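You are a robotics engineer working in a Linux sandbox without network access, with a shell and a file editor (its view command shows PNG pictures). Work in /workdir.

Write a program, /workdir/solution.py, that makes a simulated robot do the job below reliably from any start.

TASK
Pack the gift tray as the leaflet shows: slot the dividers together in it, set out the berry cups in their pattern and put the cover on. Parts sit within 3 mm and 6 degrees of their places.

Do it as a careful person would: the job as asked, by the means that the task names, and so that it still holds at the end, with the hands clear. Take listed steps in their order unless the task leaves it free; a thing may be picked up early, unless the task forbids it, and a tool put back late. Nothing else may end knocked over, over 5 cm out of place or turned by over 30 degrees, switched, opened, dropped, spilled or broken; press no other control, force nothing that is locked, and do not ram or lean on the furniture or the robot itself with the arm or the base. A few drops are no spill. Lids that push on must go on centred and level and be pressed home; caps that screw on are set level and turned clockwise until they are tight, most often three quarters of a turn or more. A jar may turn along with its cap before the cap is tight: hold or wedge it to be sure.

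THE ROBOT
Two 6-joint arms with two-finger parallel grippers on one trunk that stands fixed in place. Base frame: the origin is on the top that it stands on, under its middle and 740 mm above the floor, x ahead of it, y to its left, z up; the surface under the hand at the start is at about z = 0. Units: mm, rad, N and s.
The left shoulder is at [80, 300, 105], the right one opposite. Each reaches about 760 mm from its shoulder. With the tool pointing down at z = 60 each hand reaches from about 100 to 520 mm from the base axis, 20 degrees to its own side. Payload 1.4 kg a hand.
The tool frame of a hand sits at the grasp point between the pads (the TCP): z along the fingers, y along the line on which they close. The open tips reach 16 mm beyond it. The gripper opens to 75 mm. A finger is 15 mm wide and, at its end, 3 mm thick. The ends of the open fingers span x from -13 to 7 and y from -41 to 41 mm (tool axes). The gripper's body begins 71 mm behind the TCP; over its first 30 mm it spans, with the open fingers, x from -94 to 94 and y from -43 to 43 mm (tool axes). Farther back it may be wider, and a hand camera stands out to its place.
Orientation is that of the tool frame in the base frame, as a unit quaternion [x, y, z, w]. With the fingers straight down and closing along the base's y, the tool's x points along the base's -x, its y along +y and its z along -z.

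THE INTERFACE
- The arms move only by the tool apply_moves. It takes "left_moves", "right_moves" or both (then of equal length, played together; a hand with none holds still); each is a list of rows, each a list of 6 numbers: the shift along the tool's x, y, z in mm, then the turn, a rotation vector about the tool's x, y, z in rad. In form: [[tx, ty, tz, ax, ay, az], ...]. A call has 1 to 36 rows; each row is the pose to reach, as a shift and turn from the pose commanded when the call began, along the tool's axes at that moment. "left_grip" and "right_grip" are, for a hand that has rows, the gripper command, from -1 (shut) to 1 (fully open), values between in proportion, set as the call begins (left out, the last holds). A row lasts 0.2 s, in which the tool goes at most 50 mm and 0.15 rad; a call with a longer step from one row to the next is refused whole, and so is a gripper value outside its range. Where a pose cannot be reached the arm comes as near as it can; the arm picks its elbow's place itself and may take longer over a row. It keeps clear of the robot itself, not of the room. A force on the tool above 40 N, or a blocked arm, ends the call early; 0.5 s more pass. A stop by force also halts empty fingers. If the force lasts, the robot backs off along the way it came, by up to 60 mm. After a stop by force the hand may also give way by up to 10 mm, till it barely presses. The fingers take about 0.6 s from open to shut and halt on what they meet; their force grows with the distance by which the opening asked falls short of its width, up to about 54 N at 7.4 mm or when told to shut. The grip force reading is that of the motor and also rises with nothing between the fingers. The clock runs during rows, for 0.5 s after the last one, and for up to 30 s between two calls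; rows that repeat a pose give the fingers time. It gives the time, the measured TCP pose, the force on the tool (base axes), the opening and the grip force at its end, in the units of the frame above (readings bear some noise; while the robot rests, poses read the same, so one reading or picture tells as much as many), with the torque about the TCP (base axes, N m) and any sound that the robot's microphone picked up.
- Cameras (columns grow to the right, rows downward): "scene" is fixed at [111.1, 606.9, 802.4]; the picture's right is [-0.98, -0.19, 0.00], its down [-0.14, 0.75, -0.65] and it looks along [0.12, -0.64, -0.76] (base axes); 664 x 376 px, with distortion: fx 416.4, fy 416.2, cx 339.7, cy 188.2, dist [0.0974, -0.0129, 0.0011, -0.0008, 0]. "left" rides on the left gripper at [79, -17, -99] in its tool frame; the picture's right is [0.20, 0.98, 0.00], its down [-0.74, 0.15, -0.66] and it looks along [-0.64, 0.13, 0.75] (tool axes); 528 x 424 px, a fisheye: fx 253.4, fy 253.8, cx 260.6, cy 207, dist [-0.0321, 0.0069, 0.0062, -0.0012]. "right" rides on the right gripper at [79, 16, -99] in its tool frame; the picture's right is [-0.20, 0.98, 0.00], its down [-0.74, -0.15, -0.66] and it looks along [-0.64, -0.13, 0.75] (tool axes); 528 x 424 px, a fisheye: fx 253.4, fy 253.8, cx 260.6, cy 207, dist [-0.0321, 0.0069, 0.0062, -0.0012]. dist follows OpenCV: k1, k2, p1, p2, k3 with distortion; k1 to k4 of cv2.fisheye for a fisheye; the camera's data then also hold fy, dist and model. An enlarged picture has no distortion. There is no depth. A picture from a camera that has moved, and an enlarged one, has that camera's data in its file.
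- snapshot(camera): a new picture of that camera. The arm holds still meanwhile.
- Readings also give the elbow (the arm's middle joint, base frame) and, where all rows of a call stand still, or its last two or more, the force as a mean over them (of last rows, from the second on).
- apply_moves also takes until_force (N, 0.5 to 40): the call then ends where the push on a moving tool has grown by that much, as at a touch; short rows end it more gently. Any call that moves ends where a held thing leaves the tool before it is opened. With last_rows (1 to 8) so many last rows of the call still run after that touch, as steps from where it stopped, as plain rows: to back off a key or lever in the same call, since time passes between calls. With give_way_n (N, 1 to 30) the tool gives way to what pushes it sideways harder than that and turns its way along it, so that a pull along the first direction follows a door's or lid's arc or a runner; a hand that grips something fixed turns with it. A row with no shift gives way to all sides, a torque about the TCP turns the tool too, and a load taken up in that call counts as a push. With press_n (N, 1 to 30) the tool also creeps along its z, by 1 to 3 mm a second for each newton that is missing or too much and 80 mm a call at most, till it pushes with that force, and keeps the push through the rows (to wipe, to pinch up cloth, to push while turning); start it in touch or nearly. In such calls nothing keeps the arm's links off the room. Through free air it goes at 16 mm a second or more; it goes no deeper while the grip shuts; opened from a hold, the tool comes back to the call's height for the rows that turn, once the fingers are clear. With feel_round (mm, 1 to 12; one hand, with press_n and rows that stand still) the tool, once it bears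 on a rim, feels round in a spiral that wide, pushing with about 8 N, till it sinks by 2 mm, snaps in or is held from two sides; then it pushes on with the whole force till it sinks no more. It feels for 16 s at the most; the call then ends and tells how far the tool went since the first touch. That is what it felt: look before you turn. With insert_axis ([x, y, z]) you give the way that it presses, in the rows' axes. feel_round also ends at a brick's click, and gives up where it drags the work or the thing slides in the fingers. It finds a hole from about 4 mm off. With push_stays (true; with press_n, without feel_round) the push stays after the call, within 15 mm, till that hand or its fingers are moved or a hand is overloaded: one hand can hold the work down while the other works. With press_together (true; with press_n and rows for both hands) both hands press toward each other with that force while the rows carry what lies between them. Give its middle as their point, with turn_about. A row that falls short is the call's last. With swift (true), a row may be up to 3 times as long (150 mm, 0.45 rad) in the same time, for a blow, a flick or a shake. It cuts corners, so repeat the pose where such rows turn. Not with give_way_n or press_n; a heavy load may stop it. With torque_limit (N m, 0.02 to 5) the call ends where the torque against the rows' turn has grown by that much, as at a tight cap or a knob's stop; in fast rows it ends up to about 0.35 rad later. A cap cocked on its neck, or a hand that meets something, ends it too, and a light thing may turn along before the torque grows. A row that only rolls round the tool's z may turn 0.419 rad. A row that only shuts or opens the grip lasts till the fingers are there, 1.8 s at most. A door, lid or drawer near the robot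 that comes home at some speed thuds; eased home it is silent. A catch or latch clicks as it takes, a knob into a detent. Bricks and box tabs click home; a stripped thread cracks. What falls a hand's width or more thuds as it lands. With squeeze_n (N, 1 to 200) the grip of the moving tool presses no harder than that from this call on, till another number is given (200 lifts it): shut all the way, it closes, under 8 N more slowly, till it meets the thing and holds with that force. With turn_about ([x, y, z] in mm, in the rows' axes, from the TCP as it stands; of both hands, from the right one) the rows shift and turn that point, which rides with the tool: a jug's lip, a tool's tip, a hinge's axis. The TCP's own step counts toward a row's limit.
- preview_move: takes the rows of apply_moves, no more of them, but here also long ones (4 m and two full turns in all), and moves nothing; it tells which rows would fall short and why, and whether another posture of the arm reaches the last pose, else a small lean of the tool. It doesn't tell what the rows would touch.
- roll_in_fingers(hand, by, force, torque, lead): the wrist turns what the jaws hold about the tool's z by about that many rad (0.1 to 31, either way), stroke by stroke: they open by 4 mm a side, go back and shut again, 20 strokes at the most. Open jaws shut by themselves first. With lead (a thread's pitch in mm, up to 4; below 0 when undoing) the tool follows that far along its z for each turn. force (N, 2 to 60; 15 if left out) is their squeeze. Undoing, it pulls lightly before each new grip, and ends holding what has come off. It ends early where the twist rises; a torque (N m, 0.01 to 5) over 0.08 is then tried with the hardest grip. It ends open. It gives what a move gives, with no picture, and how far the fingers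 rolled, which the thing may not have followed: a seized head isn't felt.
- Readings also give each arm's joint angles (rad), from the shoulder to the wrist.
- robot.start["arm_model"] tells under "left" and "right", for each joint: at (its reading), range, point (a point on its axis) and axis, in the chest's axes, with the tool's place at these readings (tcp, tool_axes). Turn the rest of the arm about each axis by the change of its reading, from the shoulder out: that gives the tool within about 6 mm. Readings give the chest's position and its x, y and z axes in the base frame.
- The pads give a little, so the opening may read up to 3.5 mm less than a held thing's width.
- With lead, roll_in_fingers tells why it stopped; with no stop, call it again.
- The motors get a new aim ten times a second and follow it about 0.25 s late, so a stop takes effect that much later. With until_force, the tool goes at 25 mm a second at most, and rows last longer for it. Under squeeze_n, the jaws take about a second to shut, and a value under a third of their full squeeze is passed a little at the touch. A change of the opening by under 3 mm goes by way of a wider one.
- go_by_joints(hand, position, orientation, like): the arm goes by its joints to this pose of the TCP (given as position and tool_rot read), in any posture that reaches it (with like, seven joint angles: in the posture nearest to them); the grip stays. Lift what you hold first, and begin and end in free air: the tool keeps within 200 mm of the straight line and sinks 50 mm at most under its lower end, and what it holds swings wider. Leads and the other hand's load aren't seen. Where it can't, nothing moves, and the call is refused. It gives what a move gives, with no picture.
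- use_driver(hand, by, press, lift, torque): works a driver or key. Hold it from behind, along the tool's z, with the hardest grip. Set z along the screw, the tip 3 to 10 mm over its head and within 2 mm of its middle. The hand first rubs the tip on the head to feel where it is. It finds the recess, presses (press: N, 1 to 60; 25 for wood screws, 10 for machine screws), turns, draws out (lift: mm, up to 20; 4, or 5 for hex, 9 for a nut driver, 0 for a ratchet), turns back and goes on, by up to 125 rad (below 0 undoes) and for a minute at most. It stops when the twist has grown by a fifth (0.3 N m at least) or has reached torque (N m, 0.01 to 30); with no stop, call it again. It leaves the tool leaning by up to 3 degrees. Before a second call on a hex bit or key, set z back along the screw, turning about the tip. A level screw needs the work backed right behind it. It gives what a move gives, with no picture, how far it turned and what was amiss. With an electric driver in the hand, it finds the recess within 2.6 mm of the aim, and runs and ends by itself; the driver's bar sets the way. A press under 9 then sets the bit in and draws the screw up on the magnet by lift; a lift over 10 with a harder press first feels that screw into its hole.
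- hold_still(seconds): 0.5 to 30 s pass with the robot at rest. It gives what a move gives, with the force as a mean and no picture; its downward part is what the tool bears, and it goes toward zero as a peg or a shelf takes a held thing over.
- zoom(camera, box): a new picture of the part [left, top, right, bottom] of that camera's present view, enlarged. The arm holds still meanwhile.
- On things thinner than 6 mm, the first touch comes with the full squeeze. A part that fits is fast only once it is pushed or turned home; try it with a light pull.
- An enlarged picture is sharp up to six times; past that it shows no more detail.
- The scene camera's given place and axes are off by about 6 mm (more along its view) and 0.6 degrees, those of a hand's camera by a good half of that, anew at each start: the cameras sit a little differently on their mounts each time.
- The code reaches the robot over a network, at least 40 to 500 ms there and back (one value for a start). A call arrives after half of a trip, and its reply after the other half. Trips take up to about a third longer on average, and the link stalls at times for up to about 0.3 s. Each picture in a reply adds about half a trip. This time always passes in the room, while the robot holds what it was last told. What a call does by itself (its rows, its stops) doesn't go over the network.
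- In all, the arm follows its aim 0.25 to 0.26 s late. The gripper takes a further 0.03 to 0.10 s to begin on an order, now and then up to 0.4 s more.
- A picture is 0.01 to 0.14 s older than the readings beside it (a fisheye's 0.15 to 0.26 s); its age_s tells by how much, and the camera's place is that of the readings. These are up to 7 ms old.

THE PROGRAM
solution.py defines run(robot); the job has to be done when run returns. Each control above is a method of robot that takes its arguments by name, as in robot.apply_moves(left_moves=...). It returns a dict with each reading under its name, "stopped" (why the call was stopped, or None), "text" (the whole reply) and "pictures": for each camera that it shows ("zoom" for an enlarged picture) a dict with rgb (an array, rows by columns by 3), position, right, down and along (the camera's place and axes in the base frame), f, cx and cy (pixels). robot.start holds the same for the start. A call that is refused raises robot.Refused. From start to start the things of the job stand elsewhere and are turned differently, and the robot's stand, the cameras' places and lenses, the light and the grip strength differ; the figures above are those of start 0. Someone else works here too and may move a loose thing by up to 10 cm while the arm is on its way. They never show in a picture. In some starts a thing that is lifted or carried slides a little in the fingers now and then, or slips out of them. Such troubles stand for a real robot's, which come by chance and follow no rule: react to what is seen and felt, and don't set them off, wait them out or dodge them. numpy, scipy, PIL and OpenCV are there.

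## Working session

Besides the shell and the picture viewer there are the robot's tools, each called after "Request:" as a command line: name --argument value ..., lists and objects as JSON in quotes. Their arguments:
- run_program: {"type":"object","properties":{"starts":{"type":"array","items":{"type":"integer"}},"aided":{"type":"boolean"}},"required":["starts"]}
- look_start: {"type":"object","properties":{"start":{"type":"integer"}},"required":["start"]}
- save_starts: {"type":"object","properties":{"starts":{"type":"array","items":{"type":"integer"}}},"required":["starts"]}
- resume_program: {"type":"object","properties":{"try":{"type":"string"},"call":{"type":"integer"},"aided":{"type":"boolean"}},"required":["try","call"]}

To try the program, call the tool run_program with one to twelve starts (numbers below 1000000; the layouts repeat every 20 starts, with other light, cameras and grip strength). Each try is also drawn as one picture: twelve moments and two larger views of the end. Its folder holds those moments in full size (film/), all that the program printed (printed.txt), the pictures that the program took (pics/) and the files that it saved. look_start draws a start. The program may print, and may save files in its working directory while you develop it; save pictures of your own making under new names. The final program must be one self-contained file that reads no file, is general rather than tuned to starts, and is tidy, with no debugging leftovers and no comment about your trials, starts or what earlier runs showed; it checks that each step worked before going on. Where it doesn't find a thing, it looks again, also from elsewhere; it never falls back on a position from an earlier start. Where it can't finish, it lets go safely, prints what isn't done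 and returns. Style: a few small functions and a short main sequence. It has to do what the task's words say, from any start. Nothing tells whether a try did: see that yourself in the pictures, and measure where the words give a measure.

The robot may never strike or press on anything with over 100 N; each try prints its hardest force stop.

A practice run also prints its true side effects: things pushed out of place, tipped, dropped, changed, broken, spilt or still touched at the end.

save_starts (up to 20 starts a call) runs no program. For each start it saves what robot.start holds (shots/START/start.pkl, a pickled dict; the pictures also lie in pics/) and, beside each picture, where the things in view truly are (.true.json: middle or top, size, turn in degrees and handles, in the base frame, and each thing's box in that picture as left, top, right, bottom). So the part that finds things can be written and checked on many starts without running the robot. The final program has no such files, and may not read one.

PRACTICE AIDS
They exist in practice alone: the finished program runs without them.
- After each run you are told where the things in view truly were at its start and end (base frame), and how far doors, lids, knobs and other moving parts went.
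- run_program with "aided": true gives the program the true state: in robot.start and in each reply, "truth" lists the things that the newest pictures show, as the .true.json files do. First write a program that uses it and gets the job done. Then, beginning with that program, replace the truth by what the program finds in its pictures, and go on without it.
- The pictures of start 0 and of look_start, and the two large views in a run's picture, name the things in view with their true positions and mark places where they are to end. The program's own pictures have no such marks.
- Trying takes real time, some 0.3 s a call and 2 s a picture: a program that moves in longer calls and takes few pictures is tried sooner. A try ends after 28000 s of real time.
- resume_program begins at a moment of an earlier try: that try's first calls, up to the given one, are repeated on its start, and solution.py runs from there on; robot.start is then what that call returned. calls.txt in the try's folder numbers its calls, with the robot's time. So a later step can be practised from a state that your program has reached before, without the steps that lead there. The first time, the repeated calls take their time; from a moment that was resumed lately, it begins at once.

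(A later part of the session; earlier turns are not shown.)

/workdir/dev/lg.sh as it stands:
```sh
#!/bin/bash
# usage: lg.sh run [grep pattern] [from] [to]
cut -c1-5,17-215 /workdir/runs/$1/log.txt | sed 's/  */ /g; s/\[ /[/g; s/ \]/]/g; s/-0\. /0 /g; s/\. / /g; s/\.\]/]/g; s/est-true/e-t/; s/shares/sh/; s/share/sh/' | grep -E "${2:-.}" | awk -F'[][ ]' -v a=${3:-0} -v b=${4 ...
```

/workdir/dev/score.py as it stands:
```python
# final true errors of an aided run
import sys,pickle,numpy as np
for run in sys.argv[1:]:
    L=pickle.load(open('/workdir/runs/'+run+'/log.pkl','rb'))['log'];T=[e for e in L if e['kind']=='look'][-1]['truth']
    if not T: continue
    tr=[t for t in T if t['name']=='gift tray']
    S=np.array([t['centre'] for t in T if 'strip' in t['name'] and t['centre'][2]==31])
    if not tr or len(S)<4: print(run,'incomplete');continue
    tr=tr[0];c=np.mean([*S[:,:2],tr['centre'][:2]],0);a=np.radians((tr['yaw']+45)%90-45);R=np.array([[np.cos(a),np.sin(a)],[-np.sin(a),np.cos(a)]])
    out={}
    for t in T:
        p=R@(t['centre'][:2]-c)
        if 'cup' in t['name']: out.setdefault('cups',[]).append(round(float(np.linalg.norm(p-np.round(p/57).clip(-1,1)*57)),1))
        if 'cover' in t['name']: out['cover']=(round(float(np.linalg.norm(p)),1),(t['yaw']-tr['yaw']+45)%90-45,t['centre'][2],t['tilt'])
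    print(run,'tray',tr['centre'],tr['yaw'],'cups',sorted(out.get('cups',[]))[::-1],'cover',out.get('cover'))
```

Request:
run_program --starts '[100,101,105,106,107,109,119,108,112,118,102,116]' --aided true

```text
start 100: the program ran to its end; ended at 800 s after 447 calls; force stops 0; side effects: none; picture: runs/026_start100/film.png
truly, at the start (base frame, mm): divider strip middle [215.0, 235.0, 26.0], turned -90.0 degrees; divider strip middle [260.0, 235.0, 26.0], turned -90.0 degrees; divider strip middle [430.0, -20.0, 26.0], turned -90.0 degrees; divider strip middle [475.0, -20.0, 26.0], turned -90.0 degrees; berry cup middle [355.0, -273.0, 37.0], turned -34.0 degrees; berry cup middle [420.0, -167.0, 37.0], turned -131.0 degrees; berry cup middle [156.0, -227.0, 25.0], turned -162.0 degrees; berry cup middle [201.0, -410.0, 25.0], turned -115.0 degrees; berry cup middle [491.0, -286.0, 37.0], turned -167.0 degrees; berry cup middle [138.0, -69.0, 25.0], turned -30.0 degrees; berry cup middle [310.0, -185.0, 37.0], turned 172.0 degrees; berry cup middle [377.0, -408.0, 25.0], turned -124.0 degrees; berry cup middle [430.0, -262.0, 37.0], turned 99.0 degrees; gift cover middle [400.0, 235.0, 56.0], turned -90.0 degrees; gift tray parts board middle [340.0, -20.0, 12.0], turned -90.0 degrees; gift tray middle [290.0, -20.0, 29.0], turned -90.0 degrees
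truly, at the end (base frame, mm): divider strip middle [262.0, -20.0, 31.0], turned -90.0 degrees; divider strip middle [319.0, -20.0, 31.0], turned -90.0 degrees; divider strip middle [291.0, 8.0, 31.0], turned 180.0 degrees; divider strip middle [291.0, -49.0, 31.0], turned -180.0 degrees; berry cup middle [348.0, 37.0, 42.0], turned 11.0 degrees; berry cup middle [291.0, -77.0, 42.0], turned -101.0 degrees; berry cup middle [233.0, -78.0, 42.0], turned -118.0 degrees; berry cup middle [348.0, -20.0, 42.0], turned 20.0 degrees; berry cup middle [291.0, -21.0, 42.0], turned -137.0 degrees; berry cup middle [291.0, 35.0, 42.0], turned 165.0 degrees; berry cup middle [233.0, 36.0, 42.0], turned -173.0 degrees; berry cup middle [233.0, -20.0, 42.0], turned -79.0 degrees; berry cup middle [346.0, -77.0, 42.0], turned 144.0 degrees; gift cover middle [291.0, -20.0, 61.0], turned -90.0 degrees

start 101: the program ran to its end; ended at 701 s after 387 calls; force stops 0; side effects: none; picture: runs/026_start101/film.png
truly, at the start (base frame, mm): divider strip middle [215.0, 435.0, 26.0], turned -90.0 degrees; divider strip middle [260.0, 435.0, 26.0], turned -90.0 degrees; divider strip middle [430.0, 180.0, 26.0], turned -90.0 degrees; divider strip middle [475.0, 180.0, 26.0], turned -90.0 degrees; berry cup middle [138.0, 105.0, 25.0], turned 8.0 degrees; berry cup middle [327.0, -154.0, 37.0], turned 92.0 degrees; berry cup middle [220.0, -94.0, 37.0], turned 14.0 degrees; berry cup middle [458.0, -182.0, 37.0], turned 21.0 degrees; berry cup middle [135.0, 41.0, 25.0], turned -34.0 degrees; berry cup middle [387.0, -228.0, 25.0], turned -170.0 degrees; berry cup middle [462.0, -113.0, 37.0], turned -136.0 degrees; berry cup middle [149.0, -154.0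, 25.0], turned -96.0 degrees; berry cup middle [349.0, -64.0, 37.0], turned -64.0 degrees; gift cover middle [400.0, 435.0, 56.0], turned -90.0 degrees; gift tray parts board middle [340.0, 180.0, 12.0], turned -90.0 degrees; gift tray middle [290.0, 180.0, 29.0], turned -90.0 degrees
truly, at the end (base frame, mm): divider strip middle [262.0, 180.0, 31.0], turned 90.0 degrees; divider strip middle [319.0, 180.0, 31.0], turned 90.0 degrees; divider strip middle [290.0, 209.0, 31.0], turned 0.0 degrees; divider strip middle [290.0, 152.0, 31.0], turned 180.0 degrees; berry cup middle [347.0, 237.0, 42.0], turned -6.0 degrees; berry cup middle [346.0, 180.0, 42.0], turned 77.0 degrees; berry cup middle [232.0, 239.0, 42.0], turned -150.0 degrees; berry cup middle [290.0, 123.0, 42.0], turned 21.0 degrees; berry cup middle [290.0, 180.0, 42.0], turned 56.0 degrees; berry cup middle [234.0, 181.0, 42.0], turned -107.0 degrees; berry cup middle [234.0, 124.0, 42.0], turned -121.0 degrees; berry cup middle [289.0, 238.0, 42.0], turned 98.0 degrees; berry cup middle [348.0, 123.0, 42.0], turned -63.0 degrees; gift cover middle [290.0, 180.0, 61.0], turned 180.0 degrees; gift tray middle [290.0, 180.0, 29.0], turned -90.0 degrees; gift tray parts board middle [340.0, 180.0, 12.0], turned -90.0 degrees

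start 105: the program ran to its end; ended at 797 s after 440 calls; force stops 0; side effects: none; picture: runs/026_start105/film.png
truly, at the start (base frame, mm): divider strip middle [215.0, 385.0, 26.0], turned -90.0 degrees; divider strip middle [260.0, 385.0, 26.0], turned -90.0 degrees; divider strip middle [430.0, 130.0, 26.0], turned -90.0 degrees; divider strip middle [475.0, 130.0, 26.0], turned -90.0 degrees; berry cup middle [448.0, -57.0, 37.0], turned -66.0 degrees; berry cup middle [322.0, -106.0, 37.0], turned 54.0 degrees; berry cup middle [240.0, -43.0, 37.0], turned 108.0 degrees; berry cup middle [407.0, -128.0, 37.0], turned -14.0 degrees; berry cup middle [137.0, 166.0, 25.0], turned -26.0 degrees; berry cup middle [255.0, -274.0, 25.0], turned -48.0 degrees; berry cup middle [174.0, -258.0, 25.0], turned -136.0 degrees; berry cup middle [468.0, -207.0, 37.0], turned 27.0 degrees; berry cup middle [136.0, -183.0, 25.0], turned -43.0 degrees; gift cover middle [373.0, 397.0, 56.0], turned -90.0 degrees; gift tray parts board middle [340.0, 130.0, 12.0], turned -90.0 degrees; gift tray middle [290.0, 130.0, 29.0], turned -90.0 degrees
truly, at the end (base frame, mm): divider strip middle [319.0, 131.0, 31.0], turned 90.0 degrees; divider strip middle [262.0, 131.0, 31.0], turned 90.0 degrees; divider strip middle [291.0, 159.0, 31.0], turned 0.0 degrees; divider strip middle [290.0, 102.0, 31.0], turned -180.0 degrees; berry cup middle [348.0, 73.0, 42.0], turned -52.0 degrees; berry cup middle [291.0, 188.0, 42.0], turned 159.0 degrees; berry cup middle [348.0, 187.0, 42.0], turned 123.0 degrees; berry cup middle [348.0, 131.0, 42.0], turned 180.0 degrees; berry cup middle [291.0, 130.0, 42.0], turned -57.0 degrees; berry cup middle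 [233.0, 130.0, 42.0], turned 59.0 degrees; berry cup middle [233.0, 73.0, 42.0], turned -167.0 degrees; berry cup middle [291.0, 75.0, 42.0], turned 58.0 degrees; berry cup middle [233.0, 187.0, 42.0], turned -13.0 degrees; gift cover middle [291.0, 130.0, 61.0], turned -90.0 degrees; gift tray middle [290.0, 131.0, 29.0], turned -90.0 degrees; gift tray parts board middle [340.0, 130.0, 12.0], turned -90.0 degrees

start 106: the program ran to its end; ended at 712 s after 386 calls; force stops 0; side effects: none; picture: runs/026_start106/film.png
truly, at the start (base frame, mm): divider strip middle [215.0, 335.0, 26.0], turned -90.0 degrees; divider strip middle [260.0, 335.0, 26.0], turned -90.0 degrees; divider strip middle [430.0, 80.0, 26.0], turned -90.0 degrees; divider strip middle [475.0, 80.0, 26.0], turned -90.0 degrees; berry cup middle [456.0, -81.0, 37.0], turned -71.0 degrees; berry cup middle [295.0, -152.0, 37.0], turned -127.0 degrees; berry cup middle [182.0, -147.0, 37.0], turned 111.0 degrees; berry cup middle [256.0, -329.0, 25.0], turned 36.0 degrees; berry cup middle [121.0, 165.0, 25.0], turned 50.0 degrees; berry cup middle [155.0, -82.0, 25.0], turned 18.0 degrees; berry cup middle [401.0, -206.0, 37.0], turned -151.0 degrees; berry cup middle [194.0, -239.0, 37.0], turned -138.0 degrees; berry cup middle [492.0, -189.0, 37.0], turned 75.0 degrees; gift cover middle [387.0, 390.0, 56.0], turned -105.0 degrees; gift tray parts board middle [340.0, 80.0, 12.0], turned -90.0 degrees; gift tray middle [290.0, 80.0, 29.0], turned -90.0 degrees
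truly, at the end (base frame, mm): divider strip middle [318.0, 80.0, 31.0], turned 90.0 degrees; divider strip middle [261.0, 80.0, 31.0], turned -90.0 degrees; divider strip middle [289.0, 108.0, 31.0], turned 0.0 degrees; divider strip middle [290.0, 52.0, 31.0], turned 0.0 degrees; berry cup middle [232.0, 23.0, 42.0], turned -56.0 degrees; berry cup middle [347.0, 80.0, 42.0], turned -112.0 degrees; berry cup middle [348.0, 138.0, 42.0], turned 125.0 degrees; berry cup middle [233.0, 80.0, 42.0], turned 126.0 degrees; berry cup middle [289.0, 80.0, 42.0], turned 125.0 degrees; berry cup middle [289.0, 138.0, 42.0], turned 48.0 degrees; berry cup middle [231.0, 136.0, 42.0], turned -120.0 degrees; berry cup middle [289.0, 22.0, 42.0], turned -168.0 degrees; berry cup middle [346.0, 23.0, 42.0], turned 106.0 degrees; gift cover middle [289.0, 80.0, 61.0], turned 180.0 degrees; gift tray middle [289.0, 80.0, 29.0], turned -90.0 degrees; gift tray parts board middle [340.0, 80.0, 12.0], turned -90.0 degrees

start 107: the program ran to its end; ended at 816 s after 502 calls; force stops 0; side effects: none; picture: runs/026_start107/film.png
truly, at the start (base frame, mm): divider strip middle [215.0, 435.0, 26.0], turned -90.0 degrees; divider strip middle [260.0, 435.0, 26.0], turned -90.0 degrees; divider strip middle [430.0, 180.0, 26.0], turned -90.0 degrees; divider strip middle [475.0, 180.0, 26.0], turned -90.0 degrees; berry cup middle [132.0, -30.0, 25.0], turned 77.0 degrees; berry cup middle [415.0, -224.0, 25.0], turned 102.0 degrees; berry cup middle [363.0, -53.0, 37.0], turned 165.0 degrees; berry cup middle [452.0, -133.0, 37.0], turned -150.0 degrees; berry cup middle [144.0, 213.0, 25.0], turned -85.0 degrees; berry cup middle [269.0, -119.0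, 37.0], turned 57.0 degrees; berry cup middle [289.0, -30.0, 37.0], turned 101.0 degrees; berry cup middle [203.0, -136.0, 37.0], turned 8.0 degrees; berry cup middle [307.0, -228.0, 25.0], turned 124.0 degrees; gift cover middle [456.0, 516.0, 53.0], turned 80.0 degrees; gift tray parts board middle [340.0, 180.0, 12.0], turned -90.0 degrees; gift tray middle [290.0, 180.0, 29.0], turned -90.0 degrees
truly, at the end (base frame, mm): divider strip middle [260.0, 181.0, 31.0], turned 90.0 degrees; divider strip middle [317.0, 181.0, 31.0], turned 90.0 degrees; divider strip middle [289.0, 209.0, 31.0], turned 0.0 degrees; divider strip middle [289.0, 152.0, 31.0], turned 180.0 degrees; berry cup middle [345.0, 238.0, 42.0], turned 91.0 degrees; berry cup middle [290.0, 125.0, 42.0], turned 89.0 degrees; berry cup middle [346.0, 125.0, 42.0], turned 166.0 degrees; berry cup middle [233.0, 181.0, 42.0], turned 150.0 degrees; berry cup middle [289.0, 181.0, 42.0], turned 140.0 degrees; berry cup middle [346.0, 180.0, 42.0], turned 72.0 degrees; berry cup middle [232.0, 238.0, 42.0], turned -139.0 degrees; berry cup middle [289.0, 237.0, 42.0], turned -173.0 degrees; berry cup middle [232.0, 125.0, 42.0], turned 169.0 degrees; gift cover middle [289.0, 181.0, 61.0], turned 90.0 degrees; gift tray middle [289.0, 181.0, 29.0], turned -90.0 degrees; gift tray parts board middle [340.0, 180.0, 12.0], turned -90.0 degrees

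start 109: the program ran to its end; ended at 1089 s after 555 calls; force stops 0; side effects: none; picture: runs/026_start109/film.png
truly, at the start (base frame, mm): divider strip middle [215.0, 385.0, 26.0], turned -90.0 degrees; divider strip middle [260.0, 385.0, 26.0], turned -90.0 degrees; divider strip middle [430.0, 130.0, 26.0], turned -90.0 degrees; divider strip middle [475.0, 130.0, 26.0], turned -90.0 degrees; berry cup middle [310.0, -266.0, 25.0], turned -85.0 degrees; berry cup middle [321.0, -81.0, 37.0], turned 58.0 degrees; berry cup middle [367.0, -194.0, 37.0], turned -103.0 degrees; berry cup middle [211.0, -54.0, 37.0], turned 66.0 degrees; berry cup middle [453.0, -122.0, 37.0], turned 177.0 degrees; berry cup middle [134.0, -165.0, 25.0], turned -113.0 degrees; berry cup middle [129.0, -69.0, 25.0], turned 130.0 degrees; berry cup middle [237.0, -195.0, 37.0], turned 28.0 degrees; berry cup middle [469.0, -22.0, 37.0], turned -67.0 degrees; gift cover middle [383.0, 456.0, 56.0], turned -94.0 degrees; gift tray parts board middle [340.0, 130.0, 12.0], turned -90.0 degrees; gift tray middle [290.0, 130.0, 29.0], turned -90.0 degrees
truly, at the end (base frame, mm): divider strip middle [319.0, 130.0, 31.0], turned 90.0 degrees; divider strip middle [262.0, 130.0, 31.0], turned -90.0 degrees; divider strip middle [290.0, 159.0, 31.0], turned 0.0 degrees; divider strip middle [290.0, 102.0, 31.0], turned 180.0 degrees; berry cup middle [234.0, 74.0, 42.0], turned -131.0 degrees; berry cup middle [347.0, 131.0, 42.0], turned 164.0 degrees; berry cup middle [233.0, 187.0, 42.0], turned -42.0 degrees; berry cup middle [291.0, 188.0, 42.0], turned 171.0 degrees; berry cup middle [289.0, 131.0, 42.0], turned 12.0 degrees; berry cup middle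 [232.0, 130.0, 42.0], turned 83.0 degrees; berry cup middle [348.0, 187.0, 42.0], turned 160.0 degrees; berry cup middle [289.0, 74.0, 42.0], turned 43.0 degrees; berry cup middle [346.0, 75.0, 42.0], turned -54.0 degrees; gift cover middle [291.0, 130.0, 61.0], turned 180.0 degrees; gift tray middle [290.0, 130.0, 29.0], turned -90.0 degrees; gift tray parts board middle [340.0, 130.0, 12.0], turned -90.0 degrees

start 119: the program ran to its end; ended at 704 s after 390 calls; force stops 0; side effects: none; picture: runs/026_start119/film.png
truly, at the start (base frame, mm): divider strip middle [215.0, 335.0, 26.0], turned -90.0 degrees; divider strip middle [260.0, 335.0, 26.0], turned -90.0 degrees; divider strip middle [430.0, 80.0, 26.0], turned -90.0 degrees; divider strip middle [475.0, 80.0, 26.0], turned -90.0 degrees; berry cup middle [138.0, -224.0, 25.0], turned -116.0 degrees; berry cup middle [465.0, -191.0, 37.0], turned -43.0 degrees; berry cup middle [147.0, 27.0, 25.0], turned -63.0 degrees; berry cup middle [350.0, -225.0, 37.0], turned -136.0 degrees; berry cup middle [228.0, -173.0, 37.0], turned -91.0 degrees; berry cup middle [288.0, -127.0, 37.0], turned -15.0 degrees; berry cup middle [463.0, -110.0, 37.0], turned 133.0 degrees; berry cup middle [143.0, 118.0, 25.0], turned 0.0 degrees; berry cup middle [276.0, -330.0, 25.0], turned -123.0 degrees; gift cover middle [400.0, 335.0, 56.0], turned -90.0 degrees; gift tray parts board middle [340.0, 80.0, 12.0], turned -90.0 degrees; gift tray middle [290.0, 80.0, 29.0], turned -90.0 degrees
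truly, at the end (base frame, mm): divider strip middle [261.0, 80.0, 31.0], turned 90.0 degrees; divider strip middle [290.0, 108.0, 31.0], turned 0.0 degrees; divider strip middle [289.0, 51.0, 31.0], turned 0.0 degrees; berry cup middle [346.0, 23.0, 42.0], turned 169.0 degrees; berry cup middle [290.0, 23.0, 42.0], turned -13.0 degrees; berry cup middle [346.0, 137.0, 42.0], turned 148.0 degrees; berry cup middle [233.0, 79.0, 42.0], turned -106.0 degrees; berry cup middle [289.0, 79.0, 42.0], turned -76.0 degrees; berry cup middle [348.0, 81.0, 42.0], turned 0.0 degrees; berry cup middle [232.0, 138.0, 42.0], turned 148.0 degrees; berry cup middle [289.0, 136.0, 42.0], turned -120.0 degrees; berry cup middle [232.0, 25.0, 42.0], turned 58.0 degrees; gift cover middle [290.0, 80.0, 61.0], turned -180.0 degrees; gift tray middle [289.0, 80.0, 29.0], turned -90.0 degrees; gift tray parts board middle [340.0, 80.0, 12.0], turned -90.0 degrees

start 108: the program ran to its end; ended at 671 s after 364 calls; force stops 0; side effects: none; picture: runs/026_start108/film.png
truly, at the start (base frame, mm): divider strip middle [165.0, 385.0, 26.0], turned -90.0 degrees; divider strip middle [210.0, 385.0, 26.0], turned -90.0 degrees; divider strip middle [380.0, 130.0, 26.0], turned -90.0 degrees; divider strip middle [425.0, 130.0, 26.0], turned -90.0 degrees; berry cup middle [344.0, -303.0, 19.0], turned -144.0 degrees; berry cup middle [74.0, -142.0, 25.0], turned -16.0 degrees; berry cup middle [513.0, -131.0, 19.0], turned -91.0 degrees; berry cup middle [347.0, -153.0, 37.0], turned 18.0 degrees; berry cup middle [88.0, 68.0, 25.0], turned 35.0 degrees; berry cup middle [136.0, -288.0, 19.0], turned 6.0 degrees; berry cup middle [210.0, -287.0, 25.0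], turned -160.0 degrees; berry cup middle [369.0, -8.0, 37.0], turned 140.0 degrees; berry cup middle [419.0, -214.0, 37.0], turned 20.0 degrees; gift cover middle [327.0, 477.0, 56.0], turned -179.0 degrees; gift tray leaflet middle [573.0, 160.0, 133.0], turned -91.0 degrees; gift tray parts board middle [290.0, 130.0, 12.0], turned -90.0 degrees
truly, at the end (base frame, mm): divider strip middle [268.0, 130.0, 31.0], turned 90.0 degrees; divider strip middle [211.0, 130.0, 31.0], turned -90.0 degrees; divider strip middle [240.0, 159.0, 31.0], turned 0.0 degrees; divider strip middle [240.0, 102.0, 31.0], turned 180.0 degrees; berry cup middle [344.0, -303.0, 19.0], turned -144.0 degrees; berry cup middle [241.0, 187.0, 42.0], turned 179.0 degrees; berry cup middle [513.0, -131.0, 19.0], turned -91.0 degrees; berry cup middle [183.0, 129.0, 42.0], turned 62.0 degrees; berry cup middle [242.0, 130.0, 42.0], turned 21.0 degrees; berry cup middle [139.0, -293.0, 19.0], turned 13.0 degrees; berry cup middle [301.0, -184.0, 37.0], turned -11.0 degrees; berry cup middle [297.0, 131.0, 42.0], turned 140.0 degrees; berry cup middle [419.0, -214.0, 37.0], turned 20.0 degrees; gift cover middle [327.0, 477.0, 56.0], turned -179.0 degrees; gift tray middle [240.0, 130.0, 29.0], turned -90.0 degrees; gift tray parts board middle [290.0, 130.0, 12.0], turned -90.0 degrees
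Not done: berry cups, cover (the white cup is not in its place).

start 112: the program ran to its end; ended at 985 s after 586 calls; force stops 0; side effects: none; picture: runs/026_start112/film.png
truly, at the start (base frame, mm): divider strip middle [215.0, 335.0, 26.0], turned -90.0 degrees; divider strip middle [260.0, 335.0, 26.0], turned -90.0 degrees; divider strip middle [430.0, 80.0, 26.0], turned -90.0 degrees; divider strip middle [475.0, 80.0, 26.0], turned -90.0 degrees; berry cup middle [462.0, -253.0, 37.0], turned -111.0 degrees; berry cup middle [317.0, -336.0, 25.0], turned -51.0 degrees; berry cup middle [153.0, -250.0, 25.0], turned -29.0 degrees; berry cup middle [152.0, -141.0, 25.0], turned -43.0 degrees; berry cup middle [123.0, 225.0, 19.0], turned 86.0 degrees; berry cup middle [147.0, -64.0, 25.0], turned 119.0 degrees; berry cup middle [431.0, -108.0, 37.0], turned 68.0 degrees; berry cup middle [143.0, 76.0, 25.0], turned 33.0 degrees; berry cup middle [442.0, -320.0, 25.0], turned -179.0 degrees; gift cover middle [400.0, 335.0, 56.0], turned -90.0 degrees; gift tray parts board middle [340.0, 80.0, 12.0], turned -90.0 degrees; gift tray middle [290.0, 80.0, 29.0], turned -90.0 degrees
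truly, at the end (base frame, mm): divider strip middle [262.0, 80.0, 31.0], turned 90.0 degrees; divider strip middle [318.0, 79.0, 31.0], turned 90.0 degrees; divider strip middle [290.0, 108.0, 31.0], turned 0.0 degrees; divider strip middle [290.0, 51.0, 31.0], turned 0.0 degrees; berry cup middle [347.0, 137.0, 42.0], turned -67.0 degrees; berry cup middle [233.0, 79.0, 42.0], turned 7.0 degrees; berry cup middle [232.0, 23.0, 42.0], turned -60.0 degrees; berry cup middle [291.0, 23.0, 42.0], turned -88.0 degrees; berry cup middle [290.0, 79.0, 42.0], turned 49.0 degrees; berry cup middle [346.0, 80.0, 42.0], turned -120.0 degrees; berry cup middle [348.0, 23.0, 42.0], turned 83.0 degrees; berry cup middle [290.0, 136.0, 42.0], turned -130.0 degrees; berry cup middle [233.0, 138.0, 42.0], turned 60.0 degrees; gift cover middle [290.0, 80.0, 61.0], turned 180.0 degrees; truffle middle [200.0, 783.0, 8.0], turned 36.0 degrees; truffle middle [300.0, 788.0, 8.0], turned 126.0 degrees

start 118: the program ran to its end; ended at 981 s after 461 calls; force stops 0; side effects: none; picture: runs/026_start118/film.png
truly, at the start (base frame, mm): divider strip middle [215.0, 435.0, 26.0], turned -90.0 degrees; divider strip middle [260.0, 435.0, 26.0], turned -90.0 degrees; divider strip middle [430.0, 180.0, 26.0], turned -90.0 degrees; divider strip middle [475.0, 180.0, 26.0], turned -90.0 degrees; berry cup middle [247.0, -223.0, 25.0], turned -170.0 degrees; berry cup middle [153.0, -88.0, 25.0], turned -38.0 degrees; berry cup middle [115.0, -182.0, 19.0], turned 101.0 degrees; berry cup middle [451.0, -29.0, 37.0], turned 134.0 degrees; berry cup middle [411.0, -113.0, 37.0], turned 172.0 degrees; berry cup middle [420.0, 42.0, 37.0], turned 33.0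 degrees; berry cup middle [375.0, -243.0, 19.0], turned 39.0 degrees; berry cup middle [478.0, -161.0, 37.0], turned 161.0 degrees; berry cup middle [324.0, 3.0, 37.0], turned 60.0 degrees; gift cover middle [379.0, 526.0, 56.0], turned 92.0 degrees; gift tray parts board middle [340.0, 180.0, 12.0], turned -90.0 degrees; gift tray middle [290.0, 180.0, 29.0], turned -90.0 degrees
truly, at the end (base frame, mm): divider strip middle [319.0, 180.0, 31.0], turned 90.0 degrees; divider strip middle [262.0, 181.0, 31.0], turned 90.0 degrees; divider strip middle [290.0, 209.0, 31.0], turned 180.0 degrees; divider strip middle [290.0, 152.0, 31.0], turned 180.0 degrees; berry cup middle [347.0, 123.0, 42.0], turned 175.0 degrees; berry cup middle [290.0, 238.0, 42.0], turned 7.0 degrees; berry cup middle [232.0, 237.0, 42.0], turned -29.0 degrees; berry cup middle [233.0, 181.0, 42.0], turned 134.0 degrees; berry cup middle [289.0, 182.0, 42.0], turned -36.0 degrees; berry cup middle [347.0, 180.0, 42.0], turned 18.0 degrees; berry cup middle [233.0, 123.0, 42.0], turned -79.0 degrees; berry cup middle [290.0, 123.0, 42.0], turned 160.0 degrees; berry cup middle [347.0, 237.0, 42.0], turned 60.0 degrees; gift cover middle [291.0, 180.0, 61.0], turned 0.0 degrees; gift tray middle [290.0, 180.0, 29.0], turned -90.0 degrees; gift tray parts board middle [340.0, 180.0, 12.0], turned -90.0 degrees

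start 102: the program ran to its end; ended at 751 s after 422 calls; force stops 0; side effects: none; picture: runs/026_start102/film.png
truly, at the start (base frame, mm): divider strip middle [215.0, 335.0, 26.0], turned -90.0 degrees; divider strip middle [260.0, 335.0, 26.0], turned -90.0 degrees; divider strip middle [430.0, 80.0, 26.0], turned -90.0 degrees; divider strip middle [475.0, 80.0, 26.0], turned -90.0 degrees; berry cup middle [308.0, -169.0, 37.0], turned -108.0 degrees; berry cup middle [422.0, -228.0, 37.0], turned 22.0 degrees; berry cup middle [130.0, 9.0, 25.0], turned -17.0 degrees; berry cup middle [258.0, -249.0, 37.0], turned -17.0 degrees; berry cup middle [129.0, 220.0, 19.0], turned -97.0 degrees; berry cup middle [416.0, -312.0, 25.0], turned 126.0 degrees; berry cup middle [134.0, -117.0, 25.0], turned -71.0 degrees; berry cup middle [460.0, -67.0, 37.0], turned -77.0 degrees; berry cup middle [215.0, -135.0, 37.0], turned -23.0 degrees; gift cover middle [400.0, 432.0, 56.0], turned 96.0 degrees; gift tray parts board middle [340.0, 80.0, 12.0], turned -90.0 degrees; gift tray middle [290.0, 80.0, 29.0], turned -90.0 degrees
truly, at the end (base frame, mm): divider strip middle [262.0, 81.0, 31.0], turned 90.0 degrees; divider strip middle [319.0, 81.0, 31.0], turned 90.0 degrees; divider strip middle [290.0, 109.0, 31.0], turned 0.0 degrees; divider strip middle [291.0, 52.0, 31.0], turned 0.0 degrees; berry cup middle [346.0, 23.0, 42.0], turned -93.0 degrees; berry cup middle [290.0, 139.0, 42.0], turned 52.0 degrees; berry cup middle [348.0, 138.0, 42.0], turned 73.0 degrees; berry cup middle [347.0, 81.0, 42.0], turned 43.0 degrees; berry cup middle [290.0, 82.0, 42.0], turned 11.0 degrees; berry cup middle [234.0, 81.0, 42.0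], turned -9.0 degrees; berry cup middle [232.0, 138.0, 42.0], turned -56.0 degrees; berry cup middle [291.0, 25.0, 42.0], turned -61.0 degrees; berry cup middle [234.0, 24.0, 42.0], turned 37.0 degrees; gift cover middle [291.0, 81.0, 61.0], turned 0.0 degrees; truffle middle [200.0, 783.0, 8.0], turned 36.0 degrees; truffle middle [300.0, 788.0, 8.0], turned 126.0 degrees

start 116: the program ran to its end; ended at 770 s after 391 calls; force stops 0; side effects: none; picture: runs/026_start116/film.png
truly, at the start (base frame, mm): divider strip middle [215.0, 335.0, 26.0], turned -90.0 degrees; divider strip middle [260.0, 335.0, 26.0], turned -90.0 degrees; divider strip middle [430.0, 80.0, 26.0], turned -90.0 degrees; divider strip middle [475.0, 80.0, 26.0], turned -90.0 degrees; berry cup middle [133.0, -22.0, 25.0], turned -29.0 degrees; berry cup middle [448.0, -120.0, 37.0], turned -147.0 degrees; berry cup middle [278.0, -61.0, 37.0], turned 82.0 degrees; berry cup middle [397.0, -198.0, 37.0], turned -80.0 degrees; berry cup middle [155.0, -148.0, 25.0], turned -14.0 degrees; berry cup middle [345.0, -115.0, 37.0], turned -169.0 degrees; berry cup middle [434.0, -348.0, 19.0], turned -177.0 degrees; berry cup middle [151.0, 169.0, 25.0], turned -78.0 degrees; berry cup middle [499.0, -213.0, 37.0], turned -32.0 degrees; gift cover middle [388.0, 386.0, 56.0], turned 178.0 degrees; gift tray parts board middle [340.0, 80.0, 12.0], turned -90.0 degrees; gift tray middle [290.0, 80.0, 29.0], turned -90.0 degrees
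truly, at the end (base frame, mm): divider strip middle [319.0, 81.0, 31.0], turned 90.0 degrees; divider strip middle [262.0, 81.0, 31.0], turned 90.0 degrees; divider strip middle [290.0, 109.0, 31.0], turned 0.0 degrees; divider strip middle [290.0, 52.0, 31.0], turned 0.0 degrees; berry cup middle [347.0, 138.0, 42.0], turned -179.0 degrees; berry cup middle [291.0, 24.0, 42.0], turned -118.0 degrees; berry cup middle [234.0, 139.0, 42.0], turned 112.0 degrees; berry cup middle [234.0, 80.0, 42.0], turned -51.0 degrees; berry cup middle [290.0, 81.0, 42.0], turned 1.0 degrees; berry cup middle [348.0, 80.0, 42.0], turned -153.0 degrees; berry cup middle [232.0, 25.0, 42.0], turned -148.0 degrees; berry cup middle [290.0, 139.0, 42.0], turned 147.0 degrees; berry cup middle [346.0, 24.0, 42.0], turned 12.0 degrees; gift cover middle [291.0, 81.0, 61.0], turned 90.0 degrees; truffle middle [200.0, 783.0, 8.0], turned 36.0 degrees; gift tray middle [290.0, 81.0, 29.0], turned -90.0 degrees
```

```bash
cd /workdir/dev; python score.py $(ls ../runs | grep -E '^026'); ./lg.sh 026_start108 'found|FIND|PICK|PUT|SHOVE|HANDOVER|DONE|FAILED|NOT HOME|INSPECT|!!|END' 130
```

```text
026_start100 tray [290.0, -20.0, 29.0] -90.0 cups [1.8, 1.6, 1.0, 1.0, 0.9, 0.6, 0.4, 0.4, 0.4] cover (0.4, 0.0, 61.0, 0)
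026_start101 tray [290.0, 180.0, 29.0] -90.0 cups [2.2, 1.4, 1.2, 1.1, 1.1, 0.8, 0.3, 0.3, 0.3] cover (0.3, 0.0, 61.0, 0)
026_start102 tray [290.0, 81.0, 29.0] -90.0 cups [1.6, 1.4, 1.3, 1.3, 1.3, 0.6, 0.6, 0.6, 0.4] cover (0.6, 0.0, 61.0, 0)
026_start105 tray [290.0, 131.0, 29.0] -90.0 cups [1.3, 1.0, 1.0, 1.0, 0.9, 0.9, 0.9, 0.6, 0.6] cover (1.0, 0.0, 61.0, 0)
026_start106 tray [289.0, 80.0, 29.0] -90.0 cups [1.9, 1.7, 1.1, 1.1, 0.6, 0.6, 0.4, 0.4, 0.4] cover (0.4, 0.0, 61.0, 0)
026_start107 tray [289.0, 181.0, 29.0] -90.0 cups [1.7, 1.2, 1.2, 1.2, 0.8, 0.8, 0.8, 0.3, 0.3] cover (0.3, 0.0, 61.0, 0)
026_start108 tray [240.0, 130.0, 29.0] -90.0 cups [379.1, 368.8, 312.1, 297.4, 257.2, 2.2, 1.2, 1.2, 0.8] cover (357.6, 1.0, 56.0, 0)
026_start109 tray [290.0, 130.0, 29.0] -90.0 cups [2.2, 1.4, 1.4, 1.2, 1.1, 1.1, 0.8, 0.8, 0.3] cover (0.8, 0.0, 61.0, 0)
026_start112 tray [290.0, 80.0, 29.0] -90.0 cups [1.4, 1.1, 1.1, 1.1, 1.1, 0.6, 0.6, 0.6, 0.4] cover (0.4, 0.0, 61.0, 0)
026_start116 tray [290.0, 81.0, 29.0] -90.0 cups [1.7, 1.4, 1.2, 1.2, 1.1, 1.1, 0.8, 0.3, 0.3] cover (0.8, 0.0, 61.0, 0)
026_start118 tray [290.0, 180.0, 29.0] -90.0 cups [2.0, 1.3, 0.6, 0.6, 0.4, 0.4, 0.4, 0.4, 0.4] cover (0.9, 0.0, 61.0, 0)
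026_start119 tray [289.0, 80.0, 29.0] -90.0 cups [2.2, 2.0, 1.3, 1.0, 0.9, 0.9, 0.6, 0.4, 0.4] cover (0.6, 0.0, 61.0, 0)
[132 DONE white divider [0 -28.5] 0.10
[136 INSPECT True
[136 PICK dark cup [-152 -62 0 0 0 -0] 24 goals cost 9 left tilt 10
[146 PUT dark cup 24 left tilt 10
[159 PICK dark cup [1 -2 17 0 0 -45] 24 goals cost 19 left tilt 10
[170 PUT dark cup 24 left tilt 10
[180 DONE dark cup [0 0] 0.56
[180 PICK white cup [-166 -273 0 0 0 0] 24 goals cost 11 left tilt 10
[190 PUT white cup 24 left tilt 10
[204 DONE white cup [0 57] 0.30
[204 PICK white cup [130 -140 12 0 0 -0] 24 goals cost 11 left tilt 20
[215 PUT white cup 24 left tilt 20
[224 DONE white cup [57 0] 0.75
[224 PICK white cup [107 -285 12 0 0 0] 24 goals cost 12 right tilt 10
[235 PUT white cup 24 right tilt 10
[249 DONE white cup [-57 0] 0.36
[249 PICK pink cup [-30 -418 0 0 0 -0] 168 goals cost 163 right tilt 0
[260 PUT pink cup 168 right tilt 1
[269 PICK white cup [-106 -394 24 74 78 -62] 24 goals cost inf left tilt 30
[269 FAILED no hand can reach the white cup
[275 found all
[275 SHOVE [-106 -393 24 74 78 -62]
[288 FAILED the hand does not get to the white cup
[288 PICK white cup [-107 -394 24 73 79 -61] 24 goals cost inf left tilt 30
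[288 FAILED no hand can reach the white cup
[294 found all
[294 PICK white cup [-107 -394 24 73 79 -61] 24 goals cost inf left tilt 30
[294 FAILED no hand can reach the white cup
[300 found all
[300 SHOVE [-107 -394 24 70 81 -59]
[308 !! apply_moves None ["right hand out of reach, approached as far as the arm can: row 3 (row 3: the arm would meet the robot's body; short by 9.0 mm and 0.017 rad)"]
[310 FAILED the hand does not get to the white cup
[310 PICK white cup [-106 -394 24 75 78 -63] 24 goals cost inf left tilt 30
[310 FAILED no hand can reach the white cup
[316 found all
[316 PICK white cup [-107 -393 24 71 80 -59] 24 goals cost inf left tilt 30
[316 FAILED no hand can reach the white cup
[322 found all
[322 SHOVE [-107 -393 24 72 79 -61]
[335 FAILED the hand does not get to the white cup
[335 PICK white cup [-106 -394 24 74 78 -62] 24 goals cost inf left tilt 30
[335 FAILED no hand can reach the white cup
[341 found all
[341 PICK white cup [-105 -395 24 73 79 -61] 24 goals cost inf left tilt 30
[341 FAILED no hand can reach the white cup
[347 found all
[347 SHOVE [-107 -396 24 69 81 -58]
[355 !! apply_moves None ["right hand out of reach, approached as far as the arm can: row 3 (row 3: the arm would meet the robot's body; short by 6.0 mm and 0.0 rad)"]
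[357 FAILED the hand does not get to the white cup
[357 PICK white cup [-105 -397 24 74 78 -62] 24 goals cost inf left tilt 30
[357 FAILED no hand can reach the white cup
[363 found all
[363 PICK white cup [-108 -399 24 66 83 -55] 24 goals cost inf left tilt 30
[363 FAILED no hand can reach the white cup
[363 FAILED the white cup is not in its place
[364 END cpu 134 {'in go_by_joints': 2, 'in apply_moves': 434, 'in snapshot': 147}
```

```bash
cd /workdir/dev; for r in $(ls ../runs | grep -E '^026'); do echo "$r picks $(grep -c PICK ../runs/$r/log.txt) fails $(grep -c FAILED ../runs/$r/log.txt) $(grep FAILED ../runs/$r/log.txt | sed 's/.*FAILED //' | sort | uniq -c | tr -s ' ' | tr '\n' ';')"; done; python t63.py $(ls ../runs | grep -E '^026') | tail -22;  python t64.py $(ls ../runs | grep -E '^026')
```

```text
026_start100 picks 20 fails 4  4 something has been moved;
026_start101 picks 15 fails 1  1 something has been moved;
026_start102 picks 16 fails 0 
026_start105 picks 17 fails 0 
026_start106 picks 14 fails 0 
026_start107 picks 21 fails 4  1 something has been moved; 3 the cover is not in the hand;
026_start108 picks 19 fails 14  9 no hand can reach the white cup; 4 the hand does not get to the white cup; 1 the white cup is not in its place;
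026_start109 picks 23 fails 2  2 something has been moved;
026_start112 picks 24 fails 1  1 something has been moved;
026_start116 picks 15 fails 0 
026_start118 picks 19 fails 1  1 something has been moved;
026_start119 picks 15 fails 1  1 something has been moved;
after da 16 mean [  0.17  -0.09  -0.01  -0.22 173.03   0.51] sd [0.5  0.33 0.41 0.43] max 1.2
after wh 54 mean [  0.03  -0.07  -0.08  -0.19 171.87   0.53] sd [0.58 0.47 0.52 0.5 ] max 1.7
after pi 47 mean [  0.15  -0.24   0.06  -0.1  173.31   0.5 ] sd [0.55 0.46 0.44 0.63] max 1.6
other da 36 mean [  0.01  -0.11  -0.03   0.07 209.46   0.45] sd [0.43 0.34 0.37 0.41] max 1.0
other wh 132 mean [  0.11  -0.13   0.05   0.01 218.96   0.46] sd [0.5  0.45 0.48 0.5 ] max 1.3
other pi 127 mean [  0.15  -0.32   0.2   -0.05 223.88   0.47] sd [0.57 0.46 0.53 0.58] max 1.7
after wh [ -1.66  -0.46  -1.02  -1.38 165.42   0.66] ('026_start108', 224)
0.1 17 [ -0.12   0.07 206.69] [0.51 0.63]
0.2 39 [  0.06   0.09 204.94] [0.38 0.44]
0.3 44 [  0.03   0.12 204.29] [0.37 0.53]
0.4 98 [ -0.02  -0.09 206.1 ] [0.44 0.48]
0.5 106 [ -0.01  -0.06 199.79] [0.46 0.51]
0.6 90 [  0.27  -0.11 208.27] [0.57 0.59]
0.7 10 [  0.8   -0.31 276.7 ] [0.26 0.64]
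tilt | hover est-goal | hover est-true | down-goal z | opened-goal z | true final | true final-hover | est tilt | true tilt, true z - est z
23 mean [-20.   -0.1  -0.1  -0.1  -0.2   0.   -0.   17.2  -0.3   0.   17.3   0.1   0.1   0.2  -0.   -0.    0.1   0.5   0.1]
   sd   [0.2 0.4 0.5 0.8 0.6 0.9 0.7 0.8 0.7 0.7 0.7 1.2 0.7 1.1 0.6 0.1 0.1 0.7 1. ]
48 mean [-10.    0.1  -0.    0.2   0.   -0.1   0.1  17.1  -0.1   0.1  17.1  -0.2  -0.1  -0.   -0.   -0.   -0.    0.6   0.1]
   sd   [0.4 0.5 0.5 0.7 0.6 0.8 0.6 0.7 0.9 0.6 0.7 1.1 0.8 1.  0.6 0.2 0.1 0.6 0.7]
31 mean [-0.  -0.  -0.1  0.  -0.  -0.  -0.2 17.2 -0.1 -0.1 17.1 -0.2 -0.1 -0.1 -0.  -0.  -0.   0.4 -0.1]
   sd   [0.4 0.5 0.6 0.8 0.5 0.7 0.8 0.6 0.6 0.7 0.6 0.8 0.7 0.5 0.9 0.1 0.2 0.5 0.6]
11 mean [ 9.8 -0.2  0.1 -0.2  0.2  0.2  0.1 17.3  0.2  0.1 17.3  0.1 -0.2  0.1 -0.1  0.1 -0.   0.5 -0.2]
   sd   [0.3 0.5 0.6 0.5 0.4 0.7 0.9 0.6 0.6 0.8 0.6 0.7 0.9 0.6 1.  0.1 0.1 0.5 0.5]
4 mean [20.2  0.2 -0.2 -0.8 -0.1 -0.  -0.6 16.4  0.  -0.4 16.5  1.1 -0.4  0.1 -0.3 -0.1  0.   0.2  0.6]
   sd   [0.3 0.7 0.5 0.5 0.7 0.4 0.4 0.5 0.4 0.1 0.5 0.7 1.  0.4 1.1 0.1 0.1 0.4 0.8]
```

```bash
cd /workdir/dev; ./lg.sh 026_start108 . 275 312; cat calls.py; python calls.py 026_start108 275 312
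```

```text
[275 look r sh 0.88 0.67 jump [0.1 0.22 -0.01 0 0.02 0.03] at [-81 -354 150] tray [-0.67 0.03 -0.14] e-t [-0.48 -0.2 -0.48]
[275 found all
[275 SHOVE [-106 -393 24 74 78 -62]
[278 look r sh 0.89 0.00 jump [0.27 0.37 0.23 0.09 -0.05 0.16] at [-94 -349 105] tray [-0.67 0.03 -0.14] 
[278 measure white cup True sh 0.00 score 0.96 [-106.25 -393.98 23.81 74.17 78.14 -62.25] e-t [-0.97 -0.57 0.47] tilt 100 yaw 6.0
[280 look r sh 0.85 0.00 jump [-0.26 -0.39 -0.05 0.02 -0.08 -0.05] at [-119 -374 56] tray [-0.67 0.03 -0.14] 
[280 measure white cup True sh 0.00 score 1.00 [-107.26 -394.41 23.8 72.91 78.89 -61.22] e-t [-1.32 -0.95 0.47] tilt 100 yaw 6.0
[288 FAILED the hand does not get to the white cup
[288 PICK white cup [-107 -394 24 73 79 -61] 24 goals cost inf left tilt 30
[288 FAILED no hand can reach the white cup
[290 look r sh 0.90 0.63 jump [-0.4 -0.18 -0.03 0 0.18 -0.04] at [-83 -353 149] tray [-0.85 -0.44 -0.12] e-t [-0.67 0.03 -0.48]
[292 look r sh 0.89 0.61 jump [0.01 -0.39 -0.01 -0.1 0.07 -0.03] at [-82 -354 148] tray [-0.81 -0.53 -0.06] e-t [-0.85 -0.44 -0.48]
[294 look r sh 0.81 0.67 jump [0.75 0.91 2.3 0.62 -0.54 0.07] at [-96 -379 162] tray [-1.74 -1.12 -0.06] e-t [-0.81 -0.53 -0.48]
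[294 found all
[294 PICK white cup [-107 -394 24 73 79 -61] 24 goals cost inf left tilt 30
[294 FAILED no hand can reach the white cup
[296 look r sh 0.90 0.60 jump [0.03 -0.51 -0.81 -0.32 0.18 0.07] at [-84 -355 147] tray [-1.1 -0.68 -0.01] e-t [-1.74 -1.12 -0.48]
[298 look r sh 0.89 0.64 jump [0.01 0.13 0.09 0.03 0.03 0.03] at [-83 -354 150] tray [-0.98 -0.84 0.02] e-t [-1.1 -0.68 -0.48]
[300 look r sh 0.83 0.68 jump [-0.07 0.09 1.02 0.28 -0.18 -0.02] at [-97 -378 161] tray [-1.71 -1.4 -0.02] e-t [-0.98 -0.84 -0.48]
[300 found all
[300 SHOVE [-107 -394 24 70 81 -59]
[303 look r sh 0.90 0.00 jump [1.12 0.05 0.19 0.08 -0.18 -0.17] at [-92 -350 105] tray [-1.71 -1.4 -0.02] 
[303 measure white cup True sh 0.00 score 0.93 [-106.75 -393.99 23.8 73.67 78.43 -61.84] e-t [-1.21 -0.56 0.47] tilt 100 yaw 6.0
[305 look r sh 0.85 0.00 jump [-0.07 -0.11 -0.23 -0.02 -0.03 0.18] at [-116 -372 56] tray [-1.71 -1.4 -0.02] 
[305 measure white cup True sh 0.00 score 1.00 [-105.81 -393.58 23.8 74.72 77.78 -62.7] e-t [-0.82 -0.18 0.46] tilt 100 yaw 6.0
[308 !! apply_moves None ["right hand out of reach, approached as far as the arm can: row 3 (row 3: the arm would meet the robot's body; short by 9.0 mm and 0.017 rad)"]
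[310 FAILED the hand does not get to the white cup
[310 PICK white cup [-106 -394 24 75 78 -63] 24 goals cost inf left tilt 30
[310 FAILED no hand can reach the white cup
[312 look r sh 0.90 0.66 jump [-0.55 0.17 -0.39 -0.08 0.24 0.22] at [-81 -352 150] tray [-1.23 -1.24 0.05] e-t [-1.71 -1.4 -0.48]
# python calls.py run from to
import sys,pickle,numpy as np
np.set_printoptions(precision=1,suppress=True,linewidth=200)
L=pickle.load(open('/workdir/runs/'+sys.argv[1]+'/log.pkl','rb'))['log']
for e in L:
    if e['kind']=='call' and int(sys.argv[2])<=e['n']<=int(sys.argv[3]) and e['name']!='snapshot':
        s='left' if 'left_moves' in e['kw'] or e['kw'].get('hand')=='left' else 'right';r=e['r'];m=e['kw'].get(s+'_moves',[[0]*6])
        print(e['n'],s[0],len(m),'rows last',np.array(m[-1][:3]),'pos',r[s+'_position'],'F',r[s+'_force'],'w',r[s+'_width'],r[s+'_gripper_force'],r['stopped'] or '',r.get('sound',''))
276 r 1 rows last [-0.  0.  0.] pos [171.5, -236.7, 150.5] F [0.2, 0.6, 0.1] w 0.0 40.4  
277 r 6 rows last [-3.9 18.7 39.4] pos [157.3, -230.8, 110.0] F [0.7, -0.5, 0.7] w 0.0 40.1  
279 r 8 rows last [17.3  9.2 53.3] pos [132.7, -253.8, 64.2] F [-0.2, 0.8, -0.4] w 0.0 40.6  
281 r 4 rows last [ 1.6 -0.  15.1] pos [130.0, -260.6, 55.8] F [1.9, 0.3, 2.7] w 0.0 40.7  
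282 r 3 rows last [-1.   0.7  1.9] pos [129.7, -261.0, 55.3] F [6.1, 2.8, 2.8] w 0.0 40.5  
283 r 3 rows last [-0.7  0.9  1.5] pos [130.0, -260.7, 55.8] F [6.7, 2.4, 5.5] w 0.0 40.7  
284 r 3 rows last [1.  0.7 1.3] pos [129.7, -261.8, 55.2] F [7.2, 2.6, 5.1] w 0.0 40.4  
285 r 3 rows last [-0.   0.  -0.1] pos [129.8, -261.7, 55.5] F [4.9, 2.5, 5.4] w 0.0 40.3  
286 r 5 rows last [ 1.7 -0.5 17. ] pos [124.6, -275.9, 44.4] F [8.5, -0.6, 5.6] w 0.0 40.8  
287 r 4 rows last [-0.1  0.  -0.1] pos [124.1, -276.3, 43.9] F [8.6, -2.2, 5.3] w 0.0 40.6  
288 r 7 rows last [ 10.4  -1.3 -52.6] pos [138.9, -261.6, 82.8] F [0.7, -0.1, -0.3] w 0.0 40.7  
289 r 8 rows last [  1.   -1.2 -77.4] pos [170.1, -236.3, 149.4] F [0.0, 0.3, -0.2] w 0.0 40.6  
291 r 3 rows last [-0.1 -0.3  0.1] pos [169.9, -237.0, 148.6] F [-0.7, -0.3, 0.0] w 0.0 40.8  
293 r 6 rows last [26.8  5.9 -4.4] pos [155.5, -258.7, 155.0] F [0.4, -0.8, 0.6] w 0.0 40.8  
295 r 6 rows last [-22.9 -10.8  12.4] pos [168.5, -238.2, 146.8] F [-0.1, -0.4, 0.3] w 0.0 40.4  
297 r 3 rows last [-0.4  0.2 -1.4] pos [169.5, -237.0, 149.2] F [0.5, 0.1, 0.0] w 0.0 40.5  
299 r 5 rows last [27.7  5.9 -3.4] pos [153.8, -258.7, 153.6] F [0.2, -1.1, -0.9] w 0.0 40.9  
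301 r 1 rows last [ 0.  0. -0.] pos [153.8, -258.7, 153.7] F [0.2, 0.1, -0.3] w 0.0 41.4  
302 r 7 rows last [-20.7   4.8  50.4] pos [159.2, -231.3, 108.7] F [0.4, 0.1, -0.5] w 0.0 41.1  
304 r 8 rows last [13.6  8.7 53.1] pos [134.4, -252.0, 63.0] F [0.5, 0.2, -1.2] w 0.0 40.5  
306 r 4 rows last [ 0.  -1.1 13.9] pos [135.1, -252.5, 60.3] F [7.5, 8.2, 8.4] w 0.0 40.7  
307 r 4 rows last [0.3 0.6 4.2] pos [135.3, -255.8, 57.9] F [12.3, 10.6, 10.6] w 0.0 40.5  
308 r 5 rows last [ 1.5  0.6 16.6] pos [136.0, -257.9, 57.3] F [19.2, 15.3, 15.9] w 0.0 40.5  
309 r 1 rows last [0 0 0] pos [137.0, -259.9, 57.7] F [0.6, -0.9, 0.4] w 0.0 41.0  
310 r 7 rows last [ -7.1   1.7 -42.9] pos [154.0, -240.1, 92.7] F [0.8, 0.3, 0.3] w 0.0 41.1  
311 r 10 rows last [ 10.4   1.8 -58.3] pos [171.9, -235.6, 149.9] F [-1.3, -0.7, 0.0] w 0.0 40.5  
```

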